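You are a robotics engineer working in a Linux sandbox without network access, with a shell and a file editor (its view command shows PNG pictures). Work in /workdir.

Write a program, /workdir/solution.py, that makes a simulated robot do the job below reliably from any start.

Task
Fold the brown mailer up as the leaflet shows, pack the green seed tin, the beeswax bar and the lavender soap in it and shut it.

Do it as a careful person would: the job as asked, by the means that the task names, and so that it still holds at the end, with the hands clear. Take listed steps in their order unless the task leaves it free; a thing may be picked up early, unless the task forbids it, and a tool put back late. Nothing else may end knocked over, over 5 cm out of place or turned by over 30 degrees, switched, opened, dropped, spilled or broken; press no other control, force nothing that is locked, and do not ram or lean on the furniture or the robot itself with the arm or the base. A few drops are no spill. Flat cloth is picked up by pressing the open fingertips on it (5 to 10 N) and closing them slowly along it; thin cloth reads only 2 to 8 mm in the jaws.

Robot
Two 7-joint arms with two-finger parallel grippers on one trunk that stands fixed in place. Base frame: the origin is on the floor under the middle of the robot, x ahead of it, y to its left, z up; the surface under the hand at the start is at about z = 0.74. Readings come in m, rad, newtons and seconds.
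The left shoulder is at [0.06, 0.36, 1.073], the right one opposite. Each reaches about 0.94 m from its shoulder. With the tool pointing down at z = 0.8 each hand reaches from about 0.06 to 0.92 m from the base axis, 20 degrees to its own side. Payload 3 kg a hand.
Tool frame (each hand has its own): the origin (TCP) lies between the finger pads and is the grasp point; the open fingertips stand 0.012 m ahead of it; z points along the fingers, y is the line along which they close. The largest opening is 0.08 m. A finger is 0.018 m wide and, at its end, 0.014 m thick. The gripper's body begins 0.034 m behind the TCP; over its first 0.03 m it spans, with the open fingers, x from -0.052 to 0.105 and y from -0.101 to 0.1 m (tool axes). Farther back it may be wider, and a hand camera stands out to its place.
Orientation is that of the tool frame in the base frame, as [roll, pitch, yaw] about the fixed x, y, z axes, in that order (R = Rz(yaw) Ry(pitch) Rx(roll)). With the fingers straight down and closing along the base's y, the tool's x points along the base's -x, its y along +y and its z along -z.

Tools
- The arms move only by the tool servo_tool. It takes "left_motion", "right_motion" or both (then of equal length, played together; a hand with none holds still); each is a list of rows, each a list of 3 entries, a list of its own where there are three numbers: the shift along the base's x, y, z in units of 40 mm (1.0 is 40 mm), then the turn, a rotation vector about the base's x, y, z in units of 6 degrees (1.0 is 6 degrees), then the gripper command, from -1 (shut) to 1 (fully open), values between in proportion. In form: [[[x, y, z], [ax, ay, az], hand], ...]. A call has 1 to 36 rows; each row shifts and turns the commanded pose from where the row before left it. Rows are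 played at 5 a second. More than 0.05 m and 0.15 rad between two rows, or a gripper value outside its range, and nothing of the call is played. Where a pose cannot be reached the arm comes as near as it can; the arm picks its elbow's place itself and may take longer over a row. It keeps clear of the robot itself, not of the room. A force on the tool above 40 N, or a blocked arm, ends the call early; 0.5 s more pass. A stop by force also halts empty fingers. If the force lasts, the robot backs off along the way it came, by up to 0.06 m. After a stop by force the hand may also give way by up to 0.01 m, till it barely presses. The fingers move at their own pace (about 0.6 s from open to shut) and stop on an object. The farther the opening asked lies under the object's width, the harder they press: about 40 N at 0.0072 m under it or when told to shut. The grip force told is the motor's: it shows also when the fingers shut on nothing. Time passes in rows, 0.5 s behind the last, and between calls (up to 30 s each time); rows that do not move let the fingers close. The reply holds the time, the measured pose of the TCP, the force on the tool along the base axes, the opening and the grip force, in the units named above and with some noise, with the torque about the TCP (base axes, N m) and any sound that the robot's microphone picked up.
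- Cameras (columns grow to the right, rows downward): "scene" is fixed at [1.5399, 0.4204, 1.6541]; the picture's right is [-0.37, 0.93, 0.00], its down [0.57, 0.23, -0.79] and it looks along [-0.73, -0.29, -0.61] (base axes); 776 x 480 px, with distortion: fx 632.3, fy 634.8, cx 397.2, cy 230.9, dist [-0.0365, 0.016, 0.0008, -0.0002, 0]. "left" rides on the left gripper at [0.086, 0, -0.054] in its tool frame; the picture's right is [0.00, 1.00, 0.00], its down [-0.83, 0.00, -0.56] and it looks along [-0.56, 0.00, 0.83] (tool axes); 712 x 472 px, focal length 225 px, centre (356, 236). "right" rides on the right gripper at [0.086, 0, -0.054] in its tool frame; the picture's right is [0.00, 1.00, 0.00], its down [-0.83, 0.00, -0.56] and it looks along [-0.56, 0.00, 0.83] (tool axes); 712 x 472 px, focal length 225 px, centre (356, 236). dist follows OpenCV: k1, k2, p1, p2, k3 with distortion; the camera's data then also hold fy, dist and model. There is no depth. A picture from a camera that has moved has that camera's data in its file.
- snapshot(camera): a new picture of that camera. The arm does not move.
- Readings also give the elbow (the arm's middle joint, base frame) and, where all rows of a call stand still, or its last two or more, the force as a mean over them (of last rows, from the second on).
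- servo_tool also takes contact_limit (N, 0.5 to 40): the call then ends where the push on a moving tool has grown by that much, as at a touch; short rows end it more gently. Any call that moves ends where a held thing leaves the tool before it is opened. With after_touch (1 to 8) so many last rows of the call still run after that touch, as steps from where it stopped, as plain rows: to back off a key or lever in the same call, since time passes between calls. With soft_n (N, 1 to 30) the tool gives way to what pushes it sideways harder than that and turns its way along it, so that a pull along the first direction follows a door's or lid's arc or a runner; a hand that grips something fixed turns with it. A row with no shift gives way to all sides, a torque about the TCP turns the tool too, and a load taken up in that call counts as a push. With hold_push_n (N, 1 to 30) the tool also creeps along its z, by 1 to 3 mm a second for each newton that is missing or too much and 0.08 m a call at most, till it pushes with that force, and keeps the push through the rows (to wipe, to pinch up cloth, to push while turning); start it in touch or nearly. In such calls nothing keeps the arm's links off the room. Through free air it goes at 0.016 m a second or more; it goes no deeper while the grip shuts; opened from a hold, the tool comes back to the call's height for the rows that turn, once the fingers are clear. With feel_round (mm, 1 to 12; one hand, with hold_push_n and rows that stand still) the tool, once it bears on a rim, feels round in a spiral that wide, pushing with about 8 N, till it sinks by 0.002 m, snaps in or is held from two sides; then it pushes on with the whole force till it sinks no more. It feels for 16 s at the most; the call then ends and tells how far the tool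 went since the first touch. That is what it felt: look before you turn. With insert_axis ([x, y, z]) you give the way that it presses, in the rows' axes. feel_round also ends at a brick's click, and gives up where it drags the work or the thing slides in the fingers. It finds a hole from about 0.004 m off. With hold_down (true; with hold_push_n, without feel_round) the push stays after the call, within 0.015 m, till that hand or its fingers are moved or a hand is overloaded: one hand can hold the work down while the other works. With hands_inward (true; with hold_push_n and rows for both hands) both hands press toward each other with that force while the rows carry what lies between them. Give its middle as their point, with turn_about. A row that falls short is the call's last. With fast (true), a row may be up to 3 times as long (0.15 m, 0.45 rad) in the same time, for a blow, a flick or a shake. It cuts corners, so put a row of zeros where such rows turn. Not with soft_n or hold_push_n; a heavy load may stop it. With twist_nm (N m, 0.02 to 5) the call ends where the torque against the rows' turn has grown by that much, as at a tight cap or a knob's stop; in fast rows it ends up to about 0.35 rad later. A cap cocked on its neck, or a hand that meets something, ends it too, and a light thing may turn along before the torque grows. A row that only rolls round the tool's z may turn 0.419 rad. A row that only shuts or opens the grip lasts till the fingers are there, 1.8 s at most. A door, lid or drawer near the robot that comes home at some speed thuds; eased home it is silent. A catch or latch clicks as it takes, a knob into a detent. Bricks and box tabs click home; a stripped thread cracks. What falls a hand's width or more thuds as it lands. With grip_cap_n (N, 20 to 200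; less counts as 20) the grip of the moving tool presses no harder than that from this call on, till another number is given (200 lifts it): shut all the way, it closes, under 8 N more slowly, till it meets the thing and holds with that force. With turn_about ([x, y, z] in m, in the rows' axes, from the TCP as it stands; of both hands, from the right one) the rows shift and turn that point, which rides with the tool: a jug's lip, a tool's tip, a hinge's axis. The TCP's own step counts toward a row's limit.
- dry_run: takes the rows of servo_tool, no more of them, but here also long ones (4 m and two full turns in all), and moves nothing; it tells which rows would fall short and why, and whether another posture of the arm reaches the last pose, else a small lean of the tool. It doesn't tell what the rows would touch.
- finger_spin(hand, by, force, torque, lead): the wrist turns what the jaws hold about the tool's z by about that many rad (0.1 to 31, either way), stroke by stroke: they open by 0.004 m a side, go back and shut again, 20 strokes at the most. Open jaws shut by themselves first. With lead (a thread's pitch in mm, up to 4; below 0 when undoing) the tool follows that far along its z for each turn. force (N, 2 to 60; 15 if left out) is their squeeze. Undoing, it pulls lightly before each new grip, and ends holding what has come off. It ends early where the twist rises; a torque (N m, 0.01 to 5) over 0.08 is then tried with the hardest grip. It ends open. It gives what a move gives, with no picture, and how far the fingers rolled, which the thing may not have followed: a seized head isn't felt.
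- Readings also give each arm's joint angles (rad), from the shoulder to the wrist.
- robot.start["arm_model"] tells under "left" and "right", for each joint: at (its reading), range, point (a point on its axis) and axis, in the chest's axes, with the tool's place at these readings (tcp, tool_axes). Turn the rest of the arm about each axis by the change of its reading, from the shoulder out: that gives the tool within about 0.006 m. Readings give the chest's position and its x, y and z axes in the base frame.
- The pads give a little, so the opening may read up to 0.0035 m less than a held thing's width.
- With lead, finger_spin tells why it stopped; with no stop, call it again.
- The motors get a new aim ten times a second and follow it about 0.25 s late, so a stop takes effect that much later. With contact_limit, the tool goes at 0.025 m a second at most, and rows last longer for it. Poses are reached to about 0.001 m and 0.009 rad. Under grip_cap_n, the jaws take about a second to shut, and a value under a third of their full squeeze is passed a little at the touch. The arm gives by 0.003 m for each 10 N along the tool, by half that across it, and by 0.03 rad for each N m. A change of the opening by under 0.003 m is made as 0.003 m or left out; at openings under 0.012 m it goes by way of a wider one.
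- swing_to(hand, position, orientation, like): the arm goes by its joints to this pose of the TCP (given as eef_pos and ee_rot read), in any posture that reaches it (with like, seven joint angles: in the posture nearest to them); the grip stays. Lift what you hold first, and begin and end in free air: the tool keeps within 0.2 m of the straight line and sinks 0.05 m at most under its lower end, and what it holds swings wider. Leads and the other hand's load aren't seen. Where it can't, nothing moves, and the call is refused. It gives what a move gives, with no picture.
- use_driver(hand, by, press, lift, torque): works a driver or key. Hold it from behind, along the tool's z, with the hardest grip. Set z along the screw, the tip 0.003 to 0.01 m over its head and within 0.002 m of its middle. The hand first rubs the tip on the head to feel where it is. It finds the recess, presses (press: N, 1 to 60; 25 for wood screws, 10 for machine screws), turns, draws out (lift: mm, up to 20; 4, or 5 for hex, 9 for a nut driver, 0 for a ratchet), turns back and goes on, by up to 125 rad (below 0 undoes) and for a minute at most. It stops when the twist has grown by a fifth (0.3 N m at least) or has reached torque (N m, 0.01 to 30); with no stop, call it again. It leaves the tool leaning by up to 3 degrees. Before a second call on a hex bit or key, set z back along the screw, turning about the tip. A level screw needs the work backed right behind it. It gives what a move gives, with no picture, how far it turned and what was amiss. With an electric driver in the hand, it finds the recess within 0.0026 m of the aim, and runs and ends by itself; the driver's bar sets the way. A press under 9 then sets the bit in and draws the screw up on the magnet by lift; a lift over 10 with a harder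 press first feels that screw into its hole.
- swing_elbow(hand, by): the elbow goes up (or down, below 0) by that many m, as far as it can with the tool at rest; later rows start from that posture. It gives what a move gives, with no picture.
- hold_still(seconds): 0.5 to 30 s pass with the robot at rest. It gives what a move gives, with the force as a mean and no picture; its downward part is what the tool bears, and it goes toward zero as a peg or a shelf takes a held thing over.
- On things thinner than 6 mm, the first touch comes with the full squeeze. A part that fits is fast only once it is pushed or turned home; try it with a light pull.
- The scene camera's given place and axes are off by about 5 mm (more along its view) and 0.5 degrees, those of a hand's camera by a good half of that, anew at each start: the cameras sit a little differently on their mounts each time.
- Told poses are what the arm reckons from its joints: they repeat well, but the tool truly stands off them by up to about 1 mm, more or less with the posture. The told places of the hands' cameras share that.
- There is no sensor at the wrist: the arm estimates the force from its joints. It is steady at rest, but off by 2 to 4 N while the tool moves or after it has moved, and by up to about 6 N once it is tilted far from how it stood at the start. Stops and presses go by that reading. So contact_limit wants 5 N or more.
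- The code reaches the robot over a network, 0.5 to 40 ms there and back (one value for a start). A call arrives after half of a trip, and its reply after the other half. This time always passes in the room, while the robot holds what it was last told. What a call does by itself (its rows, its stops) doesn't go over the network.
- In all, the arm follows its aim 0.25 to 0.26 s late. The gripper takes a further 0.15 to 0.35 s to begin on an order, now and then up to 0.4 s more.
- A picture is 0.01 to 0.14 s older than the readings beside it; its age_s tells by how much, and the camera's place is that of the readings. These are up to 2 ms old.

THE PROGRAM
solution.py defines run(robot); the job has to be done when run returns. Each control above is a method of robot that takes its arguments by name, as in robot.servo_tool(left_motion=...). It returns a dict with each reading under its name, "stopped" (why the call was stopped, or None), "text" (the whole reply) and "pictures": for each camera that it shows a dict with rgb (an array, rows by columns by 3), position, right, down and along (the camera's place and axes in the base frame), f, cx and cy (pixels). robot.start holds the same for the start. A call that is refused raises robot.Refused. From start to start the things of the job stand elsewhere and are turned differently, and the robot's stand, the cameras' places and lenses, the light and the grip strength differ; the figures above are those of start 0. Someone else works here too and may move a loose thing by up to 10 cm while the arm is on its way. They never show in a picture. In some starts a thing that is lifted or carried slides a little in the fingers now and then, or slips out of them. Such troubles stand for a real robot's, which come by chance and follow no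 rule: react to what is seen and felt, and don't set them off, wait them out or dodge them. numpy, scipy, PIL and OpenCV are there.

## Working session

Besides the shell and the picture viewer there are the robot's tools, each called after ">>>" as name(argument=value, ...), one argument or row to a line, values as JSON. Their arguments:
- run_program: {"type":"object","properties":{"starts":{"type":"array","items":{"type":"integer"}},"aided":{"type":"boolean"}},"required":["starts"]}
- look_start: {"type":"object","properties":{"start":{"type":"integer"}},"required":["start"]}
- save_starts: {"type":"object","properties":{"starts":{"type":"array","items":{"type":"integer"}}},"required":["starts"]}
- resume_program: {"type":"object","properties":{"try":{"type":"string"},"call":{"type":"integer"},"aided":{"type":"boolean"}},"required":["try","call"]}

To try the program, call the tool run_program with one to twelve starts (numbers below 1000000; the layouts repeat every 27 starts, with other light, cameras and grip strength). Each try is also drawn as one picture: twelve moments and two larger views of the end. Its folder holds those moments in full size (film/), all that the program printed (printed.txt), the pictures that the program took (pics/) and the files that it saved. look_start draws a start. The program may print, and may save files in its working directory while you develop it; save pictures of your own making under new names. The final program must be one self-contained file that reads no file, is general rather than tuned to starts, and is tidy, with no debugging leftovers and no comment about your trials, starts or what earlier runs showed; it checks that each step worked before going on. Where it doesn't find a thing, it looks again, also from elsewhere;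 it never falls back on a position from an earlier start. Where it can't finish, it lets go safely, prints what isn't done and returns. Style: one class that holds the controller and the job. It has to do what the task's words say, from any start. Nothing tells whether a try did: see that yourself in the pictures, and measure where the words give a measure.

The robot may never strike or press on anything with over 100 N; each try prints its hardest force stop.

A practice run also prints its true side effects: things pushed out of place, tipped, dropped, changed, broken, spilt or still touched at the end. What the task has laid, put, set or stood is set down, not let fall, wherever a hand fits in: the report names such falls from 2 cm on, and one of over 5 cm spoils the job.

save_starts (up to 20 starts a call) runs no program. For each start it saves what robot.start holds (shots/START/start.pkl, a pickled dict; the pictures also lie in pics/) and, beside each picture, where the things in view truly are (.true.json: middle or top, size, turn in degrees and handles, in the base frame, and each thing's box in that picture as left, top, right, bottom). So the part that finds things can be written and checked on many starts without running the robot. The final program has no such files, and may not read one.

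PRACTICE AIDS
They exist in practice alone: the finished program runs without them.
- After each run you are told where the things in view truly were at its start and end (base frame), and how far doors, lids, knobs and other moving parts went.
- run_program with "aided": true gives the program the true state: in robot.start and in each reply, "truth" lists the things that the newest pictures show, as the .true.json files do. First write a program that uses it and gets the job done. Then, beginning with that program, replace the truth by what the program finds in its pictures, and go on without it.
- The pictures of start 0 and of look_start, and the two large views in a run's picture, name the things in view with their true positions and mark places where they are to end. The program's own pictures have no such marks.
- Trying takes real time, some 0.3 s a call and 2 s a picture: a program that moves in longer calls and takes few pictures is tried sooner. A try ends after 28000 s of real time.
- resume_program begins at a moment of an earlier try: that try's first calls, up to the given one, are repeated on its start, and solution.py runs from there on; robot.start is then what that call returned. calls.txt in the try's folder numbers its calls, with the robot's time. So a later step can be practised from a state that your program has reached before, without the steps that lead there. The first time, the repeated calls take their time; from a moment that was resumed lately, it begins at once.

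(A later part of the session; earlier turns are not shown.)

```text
truly, at the end (base frame, m): brown mailer left wall top middle [0.471, -0.006, 0.8], turned to 89.0 degrees (shut 90.0, open 0.0); brown mailer back wall middle [0.562, 0.044, 0.771], turned to 90.3 degrees (shut 90.0, open 0.0); brown mailer front wall middle [0.56, -0.06, 0.77], turned to 89.2 degrees (shut 90.0, open 0.0); brown mailer lid middle [0.561, -0.006, 0.798], turned to 91.5 degrees (shut 90.0, open 0.0); brown mailer tuck flap middle [0.56, -0.056, 0.771], turned to 88.0 degrees (shut 90.0, open 0.0); brown mailer left lid wing middle [0.48, -0.004, 0.777], turned to 91.9 degrees (shut 90.0, open 0.0); brown mailer left inner wall middle [0.475, -0.006, 0.771], turned to 90.3 degrees (shut 90.0, open 0.0); brown mailer left outer wall middle [0.468, -0.005, 0.771], turned to 89.5 degrees (shut 90.0, open 0.0); brown mailer right wall top middle [0.651, -0.01, 0.8], turned to 87.8 degrees (shut 90.0, open 0.0); mailer leaflet middle [0.716, -0.417, 0.873], turned -166.0 degrees; brown mailer right lid wing middle [0.642, -0.008, 0.777], turned to 93.3 degrees (shut 90.0, open 0.0); brown mailer right inner wall middle [0.648, -0.01, 0.772], turned to 91.5 degrees (shut 90.0, open 0.0); brown mailer right outer wall middle [0.655, -0.01, 0.771], turned to 89.5 degrees (shut 90.0, open 0.0)
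truly, parts that move: brown mailer lid turns from 90 (shut) to 0 (open) degrees: -0 at the start, -48 to 91.5 on the way, 91.5 at the end; brown mailer tuck flap turns from 90 (shut) to 0 (open) degrees: -0 at the start, -0.3 to 115 on the way, 88 at the end; brown mailer back wall turns from 90 (shut) to 0 (open) degrees: -0 at the start, -0 to 150.2 on the way, 90.3 at the end; brown mailer left lid wing turns from 90 (shut) to 0 (open) degrees: 0 at the start, 0 to 154.2 on the way, 91.9 at the end; brown mailer right lid wing turns from 90 (shut) to 0 (open) degrees: 0 at the start, -0.5 to 156.8 on the way, 93.3 at the end; brown mailer left back ear turns from 90 (shut) to 0 (open) degrees: 0 at the start, -36.3 to 162.3 on the way, 89.4 at the end; brown mailer right back ear turns from 90 (shut) to 0 (open) degrees: 0 at the start, -36.3 to 163.1 on the way, 89.5 at the end; brown mailer right front ear turns from 90 (shut) to 0 (open) degrees: -0 at the start, -22.6 to 162.3 on the way, 89.4 at the end
laying the blank out: stopped in row 9 (left hand): the force on the tool passed its limit at 51 N (the readings are from after the stop); the commanded pose is now the measured one
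The mailer is folded, packed and shut.

start 53: the program ran to its end; ended at 1108 s after 661 calls; force stops 2, the hardest at 40 N; side effects: none; picture: runs/076_start53/film.png
truly, at the start (base frame, m): brown mailer middle [0.545, 0.109, 0.741], turned 176.0 degrees; green seed tin middle [0.872, -0.046, 0.748], turned -67.0 degrees; brown mailer inside top [0.545, 0.105, 0.743], turned 176.0 degrees; beeswax bar middle [0.87, 0.159, 0.748], turned 113.0 degrees; lavender soap middle [0.306, 0.01, 0.749], turned -141.0 degrees; mailer leaflet middle [0.54, -0.299, 0.873], turned -176.0 degrees; brown mailer tuck flap middle [0.527, -0.125, 0.741], turned to -0.0 degrees (shut 90.0, open 0.0); brown mailer lid middle [0.533, -0.05, 0.741], turned to -0.0 degrees (shut 90.0, open 0.0); brown mailer right front ear middle [0.439, 0.197, 0.741], turned to -0.0 degrees (shut 90.0, open 0.0); brown mailer left lid wing middle [0.636, -0.058, 0.741], turned to 0.0 degrees (shut 90.0, open 0.0); brown mailer front wall middle [0.552, 0.189, 0.741], turned to 0.0 degrees (shut 90.0, open 0.0); brown mailer right outer wall middle [0.423, 0.119, 0.741], turned to -0.0 degrees (shut 90.0, open 0.0); brown mailer right lid wing middle [0.43, -0.042, 0.741], turned to 0.0 degrees (shut 90.0, open 0.0); brown mailer right wall top middle [0.391, 0.121, 0.741], turned to -0.0 degrees (shut 90.0, open 0.0); brown mailer right inner wall middle [0.36, 0.124, 0.741], turned to -0.0 degrees (shut 90.0, open 0.0); brown mailer back wall middle [0.539, 0.029, 0.741], turned to -0.0 degrees (shut 90.0, open 0.0)
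truly, at the end (base frame, m): brown mailer middle [0.559, 0.114, 0.741], turned -1.0 degrees; mailer leaflet middle [0.54, -0.299, 0.873], turned -176.0 degrees; brown mailer left wall top middle [0.469, 0.115, 0.799], turned to 91.2 degrees (shut 90.0, open 0.0); brown mailer back wall middle [0.559, 0.165, 0.771], turned to 90.2 degrees (shut 90.0, open 0.0); brown mailer lid middle [0.559, 0.115, 0.799], turned to 90.2 degrees (shut 90.0, open 0.0); brown mailer tuck flap middle [0.558, 0.065, 0.773], turned to 89.4 degrees (shut 90.0, open 0.0); brown mailer front wall middle [0.558, 0.062, 0.77], turned to 90.1 degrees (shut 90.0, open 0.0); brown mailer left inner wall middle [0.472, 0.115, 0.771], turned to 88.1 degrees (shut 90.0, open 0.0); brown mailer left outer wall middle [0.465, 0.115, 0.771], turned to 89.5 degrees (shut 90.0, open 0.0); brown mailer right wall top middle [0.649, 0.113, 0.799], turned to 90.9 degrees (shut 90.0, open 0.0); brown mailer right lid wing middle [0.64, 0.114, 0.778], turned to 93.1 degrees (shut 90.0, open 0.0); brown mailer right inner wall middle [0.645, 0.113, 0.771], turned to 88.4 degrees (shut 90.0, open 0.0); brown mailer right outer wall middle [0.652, 0.113, 0.771], turned to 89.5 degrees (shut 90.0, open 0.0)
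truly, parts that move: brown mailer tuck flap turns from 90 (shut) to 0 (open) degrees: -0 at the start, -1.2 to 116.1 on the way, 89.4 at the end; brown mailer lid turns from 90 (shut) to 0 (open) degrees: -0 at the start, -46.5 to 90.2 on the way, 90.2 at the end; brown mailer right front ear turns from 90 (shut) to 0 (open) degrees: -0 at the start, -18.1 to 159.1 on the way, 89.4 at the end; brown mailer left lid wing turns from 90 (shut) to 0 (open) degrees: 0 at the start, 0 to 159.4 on the way, 95.1 at the end; brown mailer front wall turns from 90 (shut) to 0 (open) degrees: 0 at the start, 0 to 144.5 on the way, 90.1 at the end; brown mailer right outer wall turns from 90 (shut) to 0 (open) degrees: -0 at the start, -0 to 90.6 on the way, 89.5 at the end; brown mailer right lid wing turns from 90 (shut) to 0 (open) degrees: 0 at the start, -1.1 to 156.4 on the way, 93.1 at the end; brown mailer right wall top turns from 90 (shut) to 0 (open) degrees: -0 at the start, -0.1 to 98.9 on the way, 90.9 at the end
packing the green seed tin: stopped in row 4 (left hand): the held thing left the tool; the commanded pose is now the measured one
shutting the lid: stopped in row 26 (right hand): the force on the tool passed its limit at 40 N (the readings are from after the stop); the commanded pose is now the measured one
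The mailer is folded, packed and shut.

start 51: the program ran to its end; ended at 1002 s after 574 calls; force stops 0; side effects: none; picture: runs/076_start51/film.png
truly, at the start (base frame, m): brown mailer middle [0.573, -0.05, 0.741], turned 29.0 degrees; green seed tin middle [0.815, 0.108, 0.748], turned -62.0 degrees; brown mailer inside top [0.571, -0.047, 0.743], turned 29.0 degrees; beeswax bar middle [0.866, -0.021, 0.748], turned 130.0 degrees; lavender soap middle [0.274, 0.087, 0.749], turned 59.0 degrees; mailer leaflet middle [0.569, -0.328, 0.873], turned -169.0 degrees; brown mailer left front ear middle [0.512, -0.173, 0.741], turned to -0.0 degrees (shut 90.0, open 0.0); brown mailer front wall middle [0.611, -0.12, 0.741], turned to 0.0 degrees (shut 90.0, open 0.0); brown mailer left outer wall middle [0.465, -0.109, 0.741], turned to -0.0 degrees (shut 90.0, open 0.0); brown mailer left wall top middle [0.437, -0.124, 0.741], turned to -0.0 degrees (shut 90.0, open 0.0); brown mailer tuck flap middle [0.46, 0.156, 0.741], turned to -0.0 degrees (shut 90.0, open 0.0); brown mailer left inner wall middle [0.409, -0.14, 0.741], turned to -0.0 degrees (shut 90.0, open 0.0); brown mailer lid middle [0.496, 0.09, 0.741], turned to -0.0 degrees (shut 90.0, open 0.0); brown mailer right lid wing middle [0.587, 0.14, 0.741], turned to 0.0 degrees (shut 90.0, open 0.0); brown mailer right front ear middle [0.709, -0.065, 0.741], turned to -0.0 degrees (shut 90.0, open 0.0); brown mailer left back ear middle [0.436, -0.035, 0.741], turned to 0.0 degrees (shut 90.0, open 0.0)
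truly, at the end (base frame, m): brown mailer middle [0.561, 0.096, 0.741], turned 1.0 degrees; mailer leaflet middle [0.569, -0.328, 0.873], turned -169.0 degrees; brown mailer left wall top middle [0.471, 0.095, 0.799], turned to 90.8 degrees (shut 90.0, open 0.0); brown mailer back wall middle [0.56, 0.147, 0.771], turned to 90.7 degrees (shut 90.0, open 0.0); brown mailer front wall middle [0.561, 0.044, 0.77], turned to 89.2 degrees (shut 90.0, open 0.0); brown mailer lid middle [0.561, 0.097, 0.798], turned to 91.5 degrees (shut 90.0, open 0.0); brown mailer left inner wall middle [0.474, 0.095, 0.771], turned to 88.5 degrees (shut 90.0, open 0.0); brown mailer left outer wall middle [0.467, 0.095, 0.771], turned to 89.5 degrees (shut 90.0, open 0.0); brown mailer right wall top middle [0.651, 0.097, 0.8], turned to 89.0 degrees (shut 90.0, open 0.0); brown mailer right lid wing middle [0.642, 0.099, 0.776], turned to 93.1 degrees (shut 90.0, open 0.0); brown mailer right inner wall middle [0.647, 0.097, 0.771], turned to 90.3 degrees (shut 90.0, open 0.0); brown mailer right outer wall middle [0.654, 0.097, 0.771], turned to 89.5 degrees (shut 90.0, open 0.0)
truly, parts that move: brown mailer left front ear turns from 90 (shut) to 0 (open) degrees: -0 at the start, -20.2 to 162.3 on the way, 89.4 at the end; brown mailer front wall turns from 90 (shut) to 0 (open) degrees: 0 at the start, 0 to 145.3 on the way, 89.2 at the end; brown mailer left outer wall turns from 90 (shut) to 0 (open) degrees: -0 at the start, -0 to 90.7 on the way, 89.5 at the end; brown mailer left wall top turns from 90 (shut) to 0 (open) degrees: -0 at the start, -0 to 92.5 on the way, 90.8 at the end; brown mailer tuck flap turns from 90 (shut) to 0 (open) degrees: -0 at the start, -2.4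 to 116.1 on the way, 88 at the end; brown mailer left inner wall turns from 90 (shut) to 0 (open) degrees: -0 at the start, -0 to 108.9 on the way, 88.5 at the end; brown mailer lid turns from 90 (shut) to 0 (open) degrees: -0 at the start, -48 to 91.5 on the way, 91.5 at the end; brown mailer right lid wing turns from 90 (shut) to 0 (open) degrees: 0 at the start, -1.1 to 157.6 on the way, 93.1 at the end
The mailer is folded, packed and shut.

start 41: the program ran to its end; ended at 1363 s after 781 calls; force stops 5, the hardest at 45 N; side effects: none; picture: runs/076_start41/film.png
truly, at the start (base frame, m): brown mailer middle [0.621, -0.043, 0.742], turned 172.0 degrees; green seed tin middle [0.871, 0.072, 0.748], turned 52.0 degrees; brown mailer inside top [0.621, -0.047, 0.743], turned 172.0 degrees; beeswax bar middle [0.893, -0.077, 0.748], turned 81.0 degrees; lavender soap middle [0.347, -0.061, 0.749], turned -107.0 degrees; mailer leaflet middle [0.632, -0.403, 0.873], turned 174.0 degrees; brown mailer tuck flap middle [0.587, -0.275, 0.742], turned to -0.0 degrees (shut 90.0, open 0.0); brown mailer lid middle [0.598, -0.201, 0.742], turned to 0.0 degrees (shut 90.0, open 0.0); brown mailer right lid wing middle [0.496, -0.186, 0.742], turned to 0.0 degrees (shut 90.0, open 0.0); brown mailer left lid wing middle [0.7, -0.216, 0.742], turned to 0.0 degrees (shut 90.0, open 0.0); brown mailer back wall middle [0.61, -0.123, 0.741], turned to 0.0 degrees (shut 90.0, open 0.0); brown mailer right back ear middle [0.499, -0.105, 0.741], turned to 0.0 degrees (shut 90.0, open 0.0); brown mailer left back ear middle [0.721, -0.137, 0.741], turned to 0.0 degrees (shut 90.0, open 0.0); brown mailer right front ear middle [0.522, 0.052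, 0.742], turned to -0.0 degrees (shut 90.0, open 0.0); brown mailer front wall middle [0.633, 0.037, 0.742], turned to 0.0 degrees (shut 90.0, open 0.0); brown mailer right outer wall middle [0.5, -0.025, 0.742], turned to -0.0 degrees (shut 90.0, open 0.0)
truly, at the end (base frame, m): brown mailer middle [0.563, 0.044, 0.741], turned 0.0 degrees; brown mailer left wall top middle [0.473, 0.044, 0.799], turned to 90.6 degrees (shut 90.0, open 0.0); brown mailer back wall middle [0.563, 0.095, 0.771], turned to 91.1 degrees (shut 90.0, open 0.0); brown mailer lid middle [0.563, 0.044, 0.797], turned to 91.5 degrees (shut 90.0, open 0.0); brown mailer front wall middle [0.563, -0.008, 0.77], turned to 89.4 degrees (shut 90.0, open 0.0); brown mailer left inner wall middle [0.477, 0.044, 0.771], turned to 88.7 degrees (shut 90.0, open 0.0); brown mailer left outer wall middle [0.469, 0.044, 0.771], turned to 89.5 degrees (shut 90.0, open 0.0); mailer leaflet middle [0.632, -0.403, 0.873], turned 174.0 degrees; brown mailer right wall top middle [0.653, 0.044, 0.8], turned to 90.2 degrees (shut 90.0, open 0.0); brown mailer right lid wing middle [0.643, 0.045, 0.776], turned to 94.0 degrees (shut 90.0, open 0.0); brown mailer right inner wall middle [0.649, 0.044, 0.771], turned to 89.0 degrees (shut 90.0, open 0.0); brown mailer right outer wall middle [0.656, 0.044, 0.771], turned to 89.5 degrees (shut 90.0, open 0.0)
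truly, parts that move: brown mailer tuck flap turns from 90 (shut) to 0 (open) degrees: -0 at the start, -1.4 to 117.6 on the way, 88 at the end; brown mailer lid turns from 90 (shut) to 0 (open) degrees: 0 at the start, -54.6 to 91.5 on the way, 91.5 at the end; brown mailer right lid wing turns from 90 (shut) to 0 (open) degrees: 0 at the start, -1.5 to 158.7 on the way, 94 at the end; brown mailer left lid wing turns from 90 (shut) to 0 (open) degrees: 0 at the start, 0 to 156.9 on the way, 93.4 at the end; brown mailer back wall turns from 90 (shut) to 0 (open) degrees: 0 at the start, 0 to 153.5 on the way, 91.1 at the end; brown mailer right back ear turns from 90 (shut) to 0 (open) degrees: 0 at the start, -50 to 166.4 on the way, 89.5 at the end; brown mailer left back ear turns from 90 (shut) to 0 (open) degrees: 0 at the start, -50 to 165.6 on the way, 89.4 at the end; brown mailer right front ear turns from 90 (shut) to 0 (open) degrees: -0 at the start, -25.7 to 162.7 on the way, 89.4 at the end
laying the blank out: stopped in row 24 (left hand): the force on the tool passed its limit at 40 N (the readings are from after the stop); the commanded pose is now the measured one
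standing both walls up: stopped in row 18 (right hand): the force on the tool passed its limit at 45 N (the readings are from after the stop); the commanded pose is now the measured one
The mailer is folded, packed and shut.

start 33: the program ran to its end; ended at 1084 s after 620 calls; force stops 1, the hardest at 40 N; side effects: none; picture: runs/076_start33/film.png
truly, at the start (base frame, m): brown mailer middle [0.602, 0.033, 0.741], turned -178.0 degrees; green seed tin middle [0.805, -0.104, 0.748], turned -56.0 degrees; brown mailer inside top [0.602, 0.029, 0.743], turned -178.0 degrees; beeswax bar middle [0.908, 0.118, 0.748], turned -7.0 degrees; lavender soap middle [0.316, 0.066, 0.749], turned -48.0 degrees; brown mailer right lid wing middle [0.505, -0.13, 0.741], turned to 0.0 degrees (shut 90.0, open 0.0); mailer leaflet middle [0.665, -0.342, 0.873], turned -178.0 degrees; brown mailer tuck flap middle [0.611, -0.201, 0.741], turned to -0.0 degrees (shut 90.0, open 0.0); brown mailer lid middle [0.608, -0.126, 0.741], turned to -0.0 degrees (shut 90.0, open 0.0); brown mailer front wall middle [0.599, 0.113, 0.741], turned to 0.0 degrees (shut 90.0, open 0.0); brown mailer right back ear middle [0.493, -0.05, 0.741], turned to 0.0 degrees (shut 90.0, open 0.0); brown mailer left front ear middle [0.712, 0.116, 0.741], turned to -0.0 degrees (shut 90.0, open 0.0); brown mailer back wall middle [0.605, -0.048, 0.741], turned to -0.0 degrees (shut 90.0, open 0.0); brown mailer right front ear middle [0.487, 0.108, 0.741], turned to -0.0 degrees (shut 90.0, open 0.0); brown mailer right outer wall middle [0.48, 0.029, 0.741], turned to -0.0 degrees (shut 90.0, open 0.0); brown mailer left lid wing middle [0.711, -0.123, 0.741], turned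 to 0.0 degrees (shut 90.0, open 0.0)
truly, at the end (base frame, m): brown mailer middle [0.56, 0.09, 0.741], turned 1.0 degrees; brown mailer left wall top middle [0.47, 0.089, 0.799], turned to 91.5 degrees (shut 90.0, open 0.0); brown mailer back wall middle [0.56, 0.142, 0.771], turned to 90.5 degrees (shut 90.0, open 0.0); brown mailer lid middle [0.56, 0.091, 0.798], turned to 91.5 degrees (shut 90.0, open 0.0); brown mailer front wall middle [0.561, 0.039, 0.77], turned to 89.4 degrees (shut 90.0, open 0.0); brown mailer tuck flap middle [0.561, 0.042, 0.77], turned to 88.0 degrees (shut 90.0, open 0.0); brown mailer left lid wing middle [0.48, 0.091, 0.777], turned to 93.4 degrees (shut 90.0, open 0.0); brown mailer left outer wall middle [0.467, 0.089, 0.771], turned to 89.5 degrees (shut 90.0, open 0.0); brown mailer right wall top middle [0.651, 0.091, 0.8], turned to 89.2 degrees (shut 90.0, open 0.0); mailer leaflet middle [0.665, -0.342, 0.873], turned -178.0 degrees; brown mailer right inner wall middle [0.647, 0.091, 0.771], turned to 90.1 degrees (shut 90.0, open 0.0); brown mailer right outer wall middle [0.654, 0.091, 0.771], turned to 89.5 degrees (shut 90.0, open 0.0)
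truly, parts that move: brown mailer right lid wing turns from 90 (shut) to 0 (open) degrees: 0 at the start, -1.1 to 154.5 on the way, 91.8 at the end; brown mailer tuck flap turns from 90 (shut) to 0 (open) degrees: -0 at the start, -0.6 to 117.1 on the way, 88 at the end; brown mailer lid turns from 90 (shut) to 0 (open) degrees: -0 at the start, -47.9 to 91.5 on the way, 91.5 at the end; brown mailer front wall turns from 90 (shut) to 0 (open) degrees: 0 at the start, 0 to 145.4 on the way, 89.4 at the end; brown mailer right back ear turns from 90 (shut) to 0 (open) degrees: 0 at the start, -47.6 to 162.9 on the way, 89.5 at the end; brown mailer left front ear turns from 90 (shut) to 0 (open) degrees: -0 at the start, -20.5 to 162 on the way, 89.4 at the end; brown mailer back wall turns from 90 (shut) to 0 (open) degrees: -0 at the start, -0 to 152.9 on the way, 90.5 at the end; brown mailer right front ear turns from 90 (shut) to 0 (open) degrees: -0 at the start, -20.5 to 163.4 on the way, 89.4 at the end
The mailer is folded, packed and shut.

start 38: the program ran to its end; ended at 1108 s after 676 calls; force stops 1, the hardest at 40 N; side effects: none; picture: runs/076_start38/film.png
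truly, at the start (base frame, m): brown mailer middle [0.576, 0.144, 0.741], turned 179.0 degrees; green seed tin middle [0.823, -0.004, 0.748], turned -89.0 degrees; brown mailer inside top [0.576, 0.14, 0.743], turned 179.0 degrees; beeswax bar middle [0.896, 0.141, 0.748], turned 151.0 degrees; lavender soap middle [0.303, 0.074, 0.749], turned 75.0 degrees; mailer leaflet middle [0.539, -0.228, 0.873], turned 173.0 degrees; brown mailer tuck flap middle [0.572, -0.09, 0.741], turned to -0.0 degrees (shut 90.0, open 0.0); brown mailer right front ear middle [0.465, 0.225, 0.741], turned to -0.0 degrees (shut 90.0, open 0.0); brown mailer left lid wing middle [0.676, -0.017, 0.741], turned to 0.0 degrees (shut 90.0, open 0.0); brown mailer front wall middle [0.577, 0.224, 0.741], turned to 0.0 degrees (shut 90.0, open 0.0); brown mailer lid middle [0.573, -0.015, 0.741], turned to -0.0 degrees (shut 90.0, open 0.0); brown mailer right outer wall middle [0.453, 0.146, 0.741], turned to -0.0 degrees (shut 90.0, open 0.0); brown mailer right wall top middle [0.421, 0.147, 0.741], turned to -0.0 degrees (shut 90.0, open 0.0); brown mailer left back ear middle [0.687, 0.063, 0.741], turned to 0.0 degrees (shut 90.0, open 0.0); brown mailer right inner wall middle [0.39, 0.147, 0.741], turned to -0.0 degrees (shut 90.0, open 0.0); brown mailer back wall middle [0.575, 0.063, 0.741], turned to -0.0 degrees (shut 90.0, open 0.0)
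truly, at the end (base frame, m): brown mailer middle [0.537, 0.133, 0.741], turned -1.0 degrees; mailer leaflet middle [0.539, -0.228, 0.873], turned 173.0 degrees; brown mailer left wall top middle [0.447, 0.134, 0.799], turned to 91.1 degrees (shut 90.0, open 0.0); brown mailer back wall middle [0.537, 0.184, 0.771], turned to 90.4 degrees (shut 90.0, open 0.0); brown mailer lid middle [0.537, 0.134, 0.798], turned to 91.5 degrees (shut 90.0, open 0.0); brown mailer front wall middle [0.536, 0.081, 0.77], turned to 89.3 degrees (shut 90.0, open 0.0); brown mailer tuck flap middle [0.536, 0.085, 0.771], turned to 88.0 degrees (shut 90.0, open 0.0); brown mailer left inner wall middle [0.45, 0.134, 0.771], turned to 88.2 degrees (shut 90.0, open 0.0); brown mailer left outer wall middle [0.443, 0.134, 0.771], turned to 89.5 degrees (shut 90.0, open 0.0); brown mailer right wall top middle [0.627, 0.132, 0.8], turned to 87.8 degrees (shut 90.0, open 0.0); brown mailer right lid wing middle [0.618, 0.134, 0.777], turned to 91.9 degrees (shut 90.0, open 0.0); brown mailer right inner wall middle [0.623, 0.132, 0.772], turned to 91.5 degrees (shut 90.0, open 0.0); brown mailer right outer wall middle [0.63, 0.132, 0.771], turned to 89.5 degrees (shut 90.0, open 0.0)
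truly, parts that move: brown mailer tuck flap turns from 90 (shut) to 0 (open) degrees: -0 at the start, -3.2 to 116 on the way, 88 at the end; brown mailer right front ear turns from 90 (shut) to 0 (open) degrees: -0 at the start, -17.4 to 161.9 on the way, 89.4 at the end; brown mailer left lid wing turns from 90 (shut) to 0 (open) degrees: 0 at the start, 0 to 159 on the way, 94.1 at the end; brown mailer front wall turns from 90 (shut) to 0 (open) degrees: 0 at the start, 0 to 144.2 on the way, 89.3 at the end; brown mailer lid turns from 90 (shut) to 0 (open) degrees: -0 at the start, -46.1 to 91.5 on the way, 91.5 at the end; brown mailer right outer wall turns from 90 (shut) to 0 (open) degrees: -0 at the start, -0 to 90.6 on the way, 89.5 at the end; brown mailer right wall top turns from 90 (shut) to 0 (open) degrees: -0 at the start, -0.1 to 99 on the way, 87.8 at the end; brown mailer left back ear turns from 90 (shut) to 0 (open) degrees: 0 at the start, -48.6 to 163 on the way, 89.5 at the end
laying the blank out: stopped in row 8 (left hand): the force on the tool passed its limit at 40 N (the readings are from after the stop); the commanded pose is now the measured one
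The mailer is folded, packed and shut.

start 52: the program ran to its end; ended at 1084 s after 647 calls; force stops 1, the hardest at 40 N; side effects: none; picture: runs/076_start52/film.png
truly, at the start (base frame, m): brown mailer middle [0.589, 0.232, 0.741], turned 22.0 degrees; green seed tin middle [0.917, 0.14, 0.748], turned -47.0 degrees; brown mailer inside top [0.588, 0.236, 0.743], turned 22.0 degrees; beeswax bar middle [0.875, 0.278, 0.748], turned -87.0 degrees; lavender soap middle [0.344, 0.261, 0.749], turned -139.0 degrees; mailer leaflet middle [0.602, -0.114, 0.873], turned -177.0 degrees; brown mailer lid middle [0.53, 0.38, 0.741], turned to -0.0 degrees (shut 90.0, open 0.0); brown mailer tuck flap middle [0.502, 0.45, 0.741], turned to -0.0 degrees (shut 90.0, open 0.0); brown mailer right lid wing middle [0.626, 0.419, 0.741], turned to 0.0 degrees (shut 90.0, open 0.0); brown mailer back wall middle [0.559, 0.307, 0.741], turned to -0.0 degrees (shut 90.0, open 0.0); brown mailer left lid wing middle [0.434, 0.342, 0.741], turned to 0.0 degrees (shut 90.0, open 0.0); brown mailer right back ear middle [0.664, 0.347, 0.741], turned to 0.0 degrees (shut 90.0, open 0.0); brown mailer left back ear middle [0.456, 0.264, 0.741], turned to 0.0 degrees (shut 90.0, open 0.0); brown mailer right outer wall middle [0.703, 0.278, 0.741], turned to -0.0 degrees (shut 90.0, open 0.0); brown mailer left front ear middle [0.514, 0.117, 0.741], turned to -0.0 degrees (shut 90.0, open 0.0); brown mailer left outer wall middle [0.475, 0.187, 0.741], turned to -0.0 degrees (shut 90.0, open 0.0)
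truly, at the end (base frame, m): mailer leaflet middle [0.602, -0.114, 0.873], turned -177.0 degrees; brown mailer back wall middle [0.476, 0.226, 0.771], turned to 91.0 degrees (shut 90.0, open 0.0); brown mailer front wall middle [0.476, 0.123, 0.77], turned to 89.4 degrees (shut 90.0, open 0.0); brown mailer lid middle [0.476, 0.175, 0.797], turned to 91.5 degrees (shut 90.0, open 0.0); brown mailer left wall top middle [0.385, 0.175, 0.799], turned to 91.8 degrees (shut 90.0, open 0.0); brown mailer right wall top middle [0.566, 0.175, 0.8], turned to 88.4 degrees (shut 90.0, open 0.0); brown mailer left inner wall middle [0.389, 0.175, 0.771], turned to 87.5 degrees (shut 90.0, open 0.0); brown mailer left outer wall middle [0.382, 0.175, 0.771], turned to 89.5 degrees (shut 90.0, open 0.0); brown mailer right lid wing middle [0.556, 0.176, 0.776], turned to 95.0 degrees (shut 90.0, open 0.0); brown mailer right inner wall middle [0.562, 0.175, 0.772], turned to 90.9 degrees (shut 90.0, open 0.0); brown mailer right outer wall middle [0.569, 0.175, 0.771], turned to 89.5 degrees (shut 90.0, open 0.0)
truly, parts that move: brown mailer lid turns from 90 (shut) to 0 (open) degrees: -0 at the start, -49.6 to 91.5 on the way, 91.5 at the end; brown mailer tuck flap turns from 90 (shut) to 0 (open) degrees: -0 at the start, -1.4 to 117.5 on the way, 88 at the end; brown mailer right lid wing turns from 90 (shut) to 0 (open) degrees: 0 at the start, -1.6 to 160.2 on the way, 95 at the end; brown mailer back wall turns from 90 (shut) to 0 (open) degrees: -0 at the start, -0 to 155.1 on the way, 91 at the end; brown mailer left lid wing turns from 90 (shut) to 0 (open) degrees: 0 at the start, -0.6 to 160.8 on the way, 95.7 at the end; brown mailer right back ear turns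 from 90 (shut) to 0 (open) degrees: 0 at the start, -54.7 to 164.3 on the way, 89.5 at the end; brown mailer left back ear turns from 90 (shut) to 0 (open) degrees: 0 at the start, -54.7 to 164.4 on the way, 89.4 at the end; brown mailer right outer wall turns from 90 (shut) to 0 (open) degrees: -0 at the start, -0 to 90.6 on the way, 89.5 at the end
The mailer is folded, packed and shut.
```

```bash
cd /workdir && ls && cat build.sh mkdev.sh && wc -l job.py solution.py && ls runs | tail -15
```

```text
__pycache__
arm.py
bak
build.sh
card.py
dbg.py
dbg2.py
dev_tail.py
ed.py
exp_all.py
exp_close.py
exp_close2.py
exp_ears.py
exp_pack.py
exp_side2.py
exp_sides.py
exp_tuck.py
exp_walls.py
exp_wings.py
geo.py
job.py
last.sh
lg.sh
lib.py
mall.sh
mkdev.sh
mkexp.sh
mock.py
off.py
ov.py
pics
q.py
rect.py
rp.py
runs
sh.py
shots
sm.sh
solution.py
src
start0
t.py
t0.py
t1.py
t2.py
t3.py
t4.py
t5.py
t6.py
t7.py
t8.py
tab.py
tab2.py
x1.py
x2.py
#!/bin/bash
cd /workdir; cat src/[a-z]_*.py > job.py
#!/bin/bash
# usage: mkdev.sh "truth parts" resume last tries
cd /workdir; ./build.sh; cat job.py dev_tail.py > solution.py
echo "TRUTH='${1}'.split(); RESUME=${2:-None}; LAST=${3:-99}; TRIES=${4:-4}" >> solution.py; python3 -c "import solution"
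  1846 job.py
  1975 solution.py
  3821 total
075_start45
075_start46
075_start47
076_start32
076_start33
076_start36
076_start38
076_start41
076_start46
076_start48
076_start49
076_start50
076_start51
076_start52
076_start53
```

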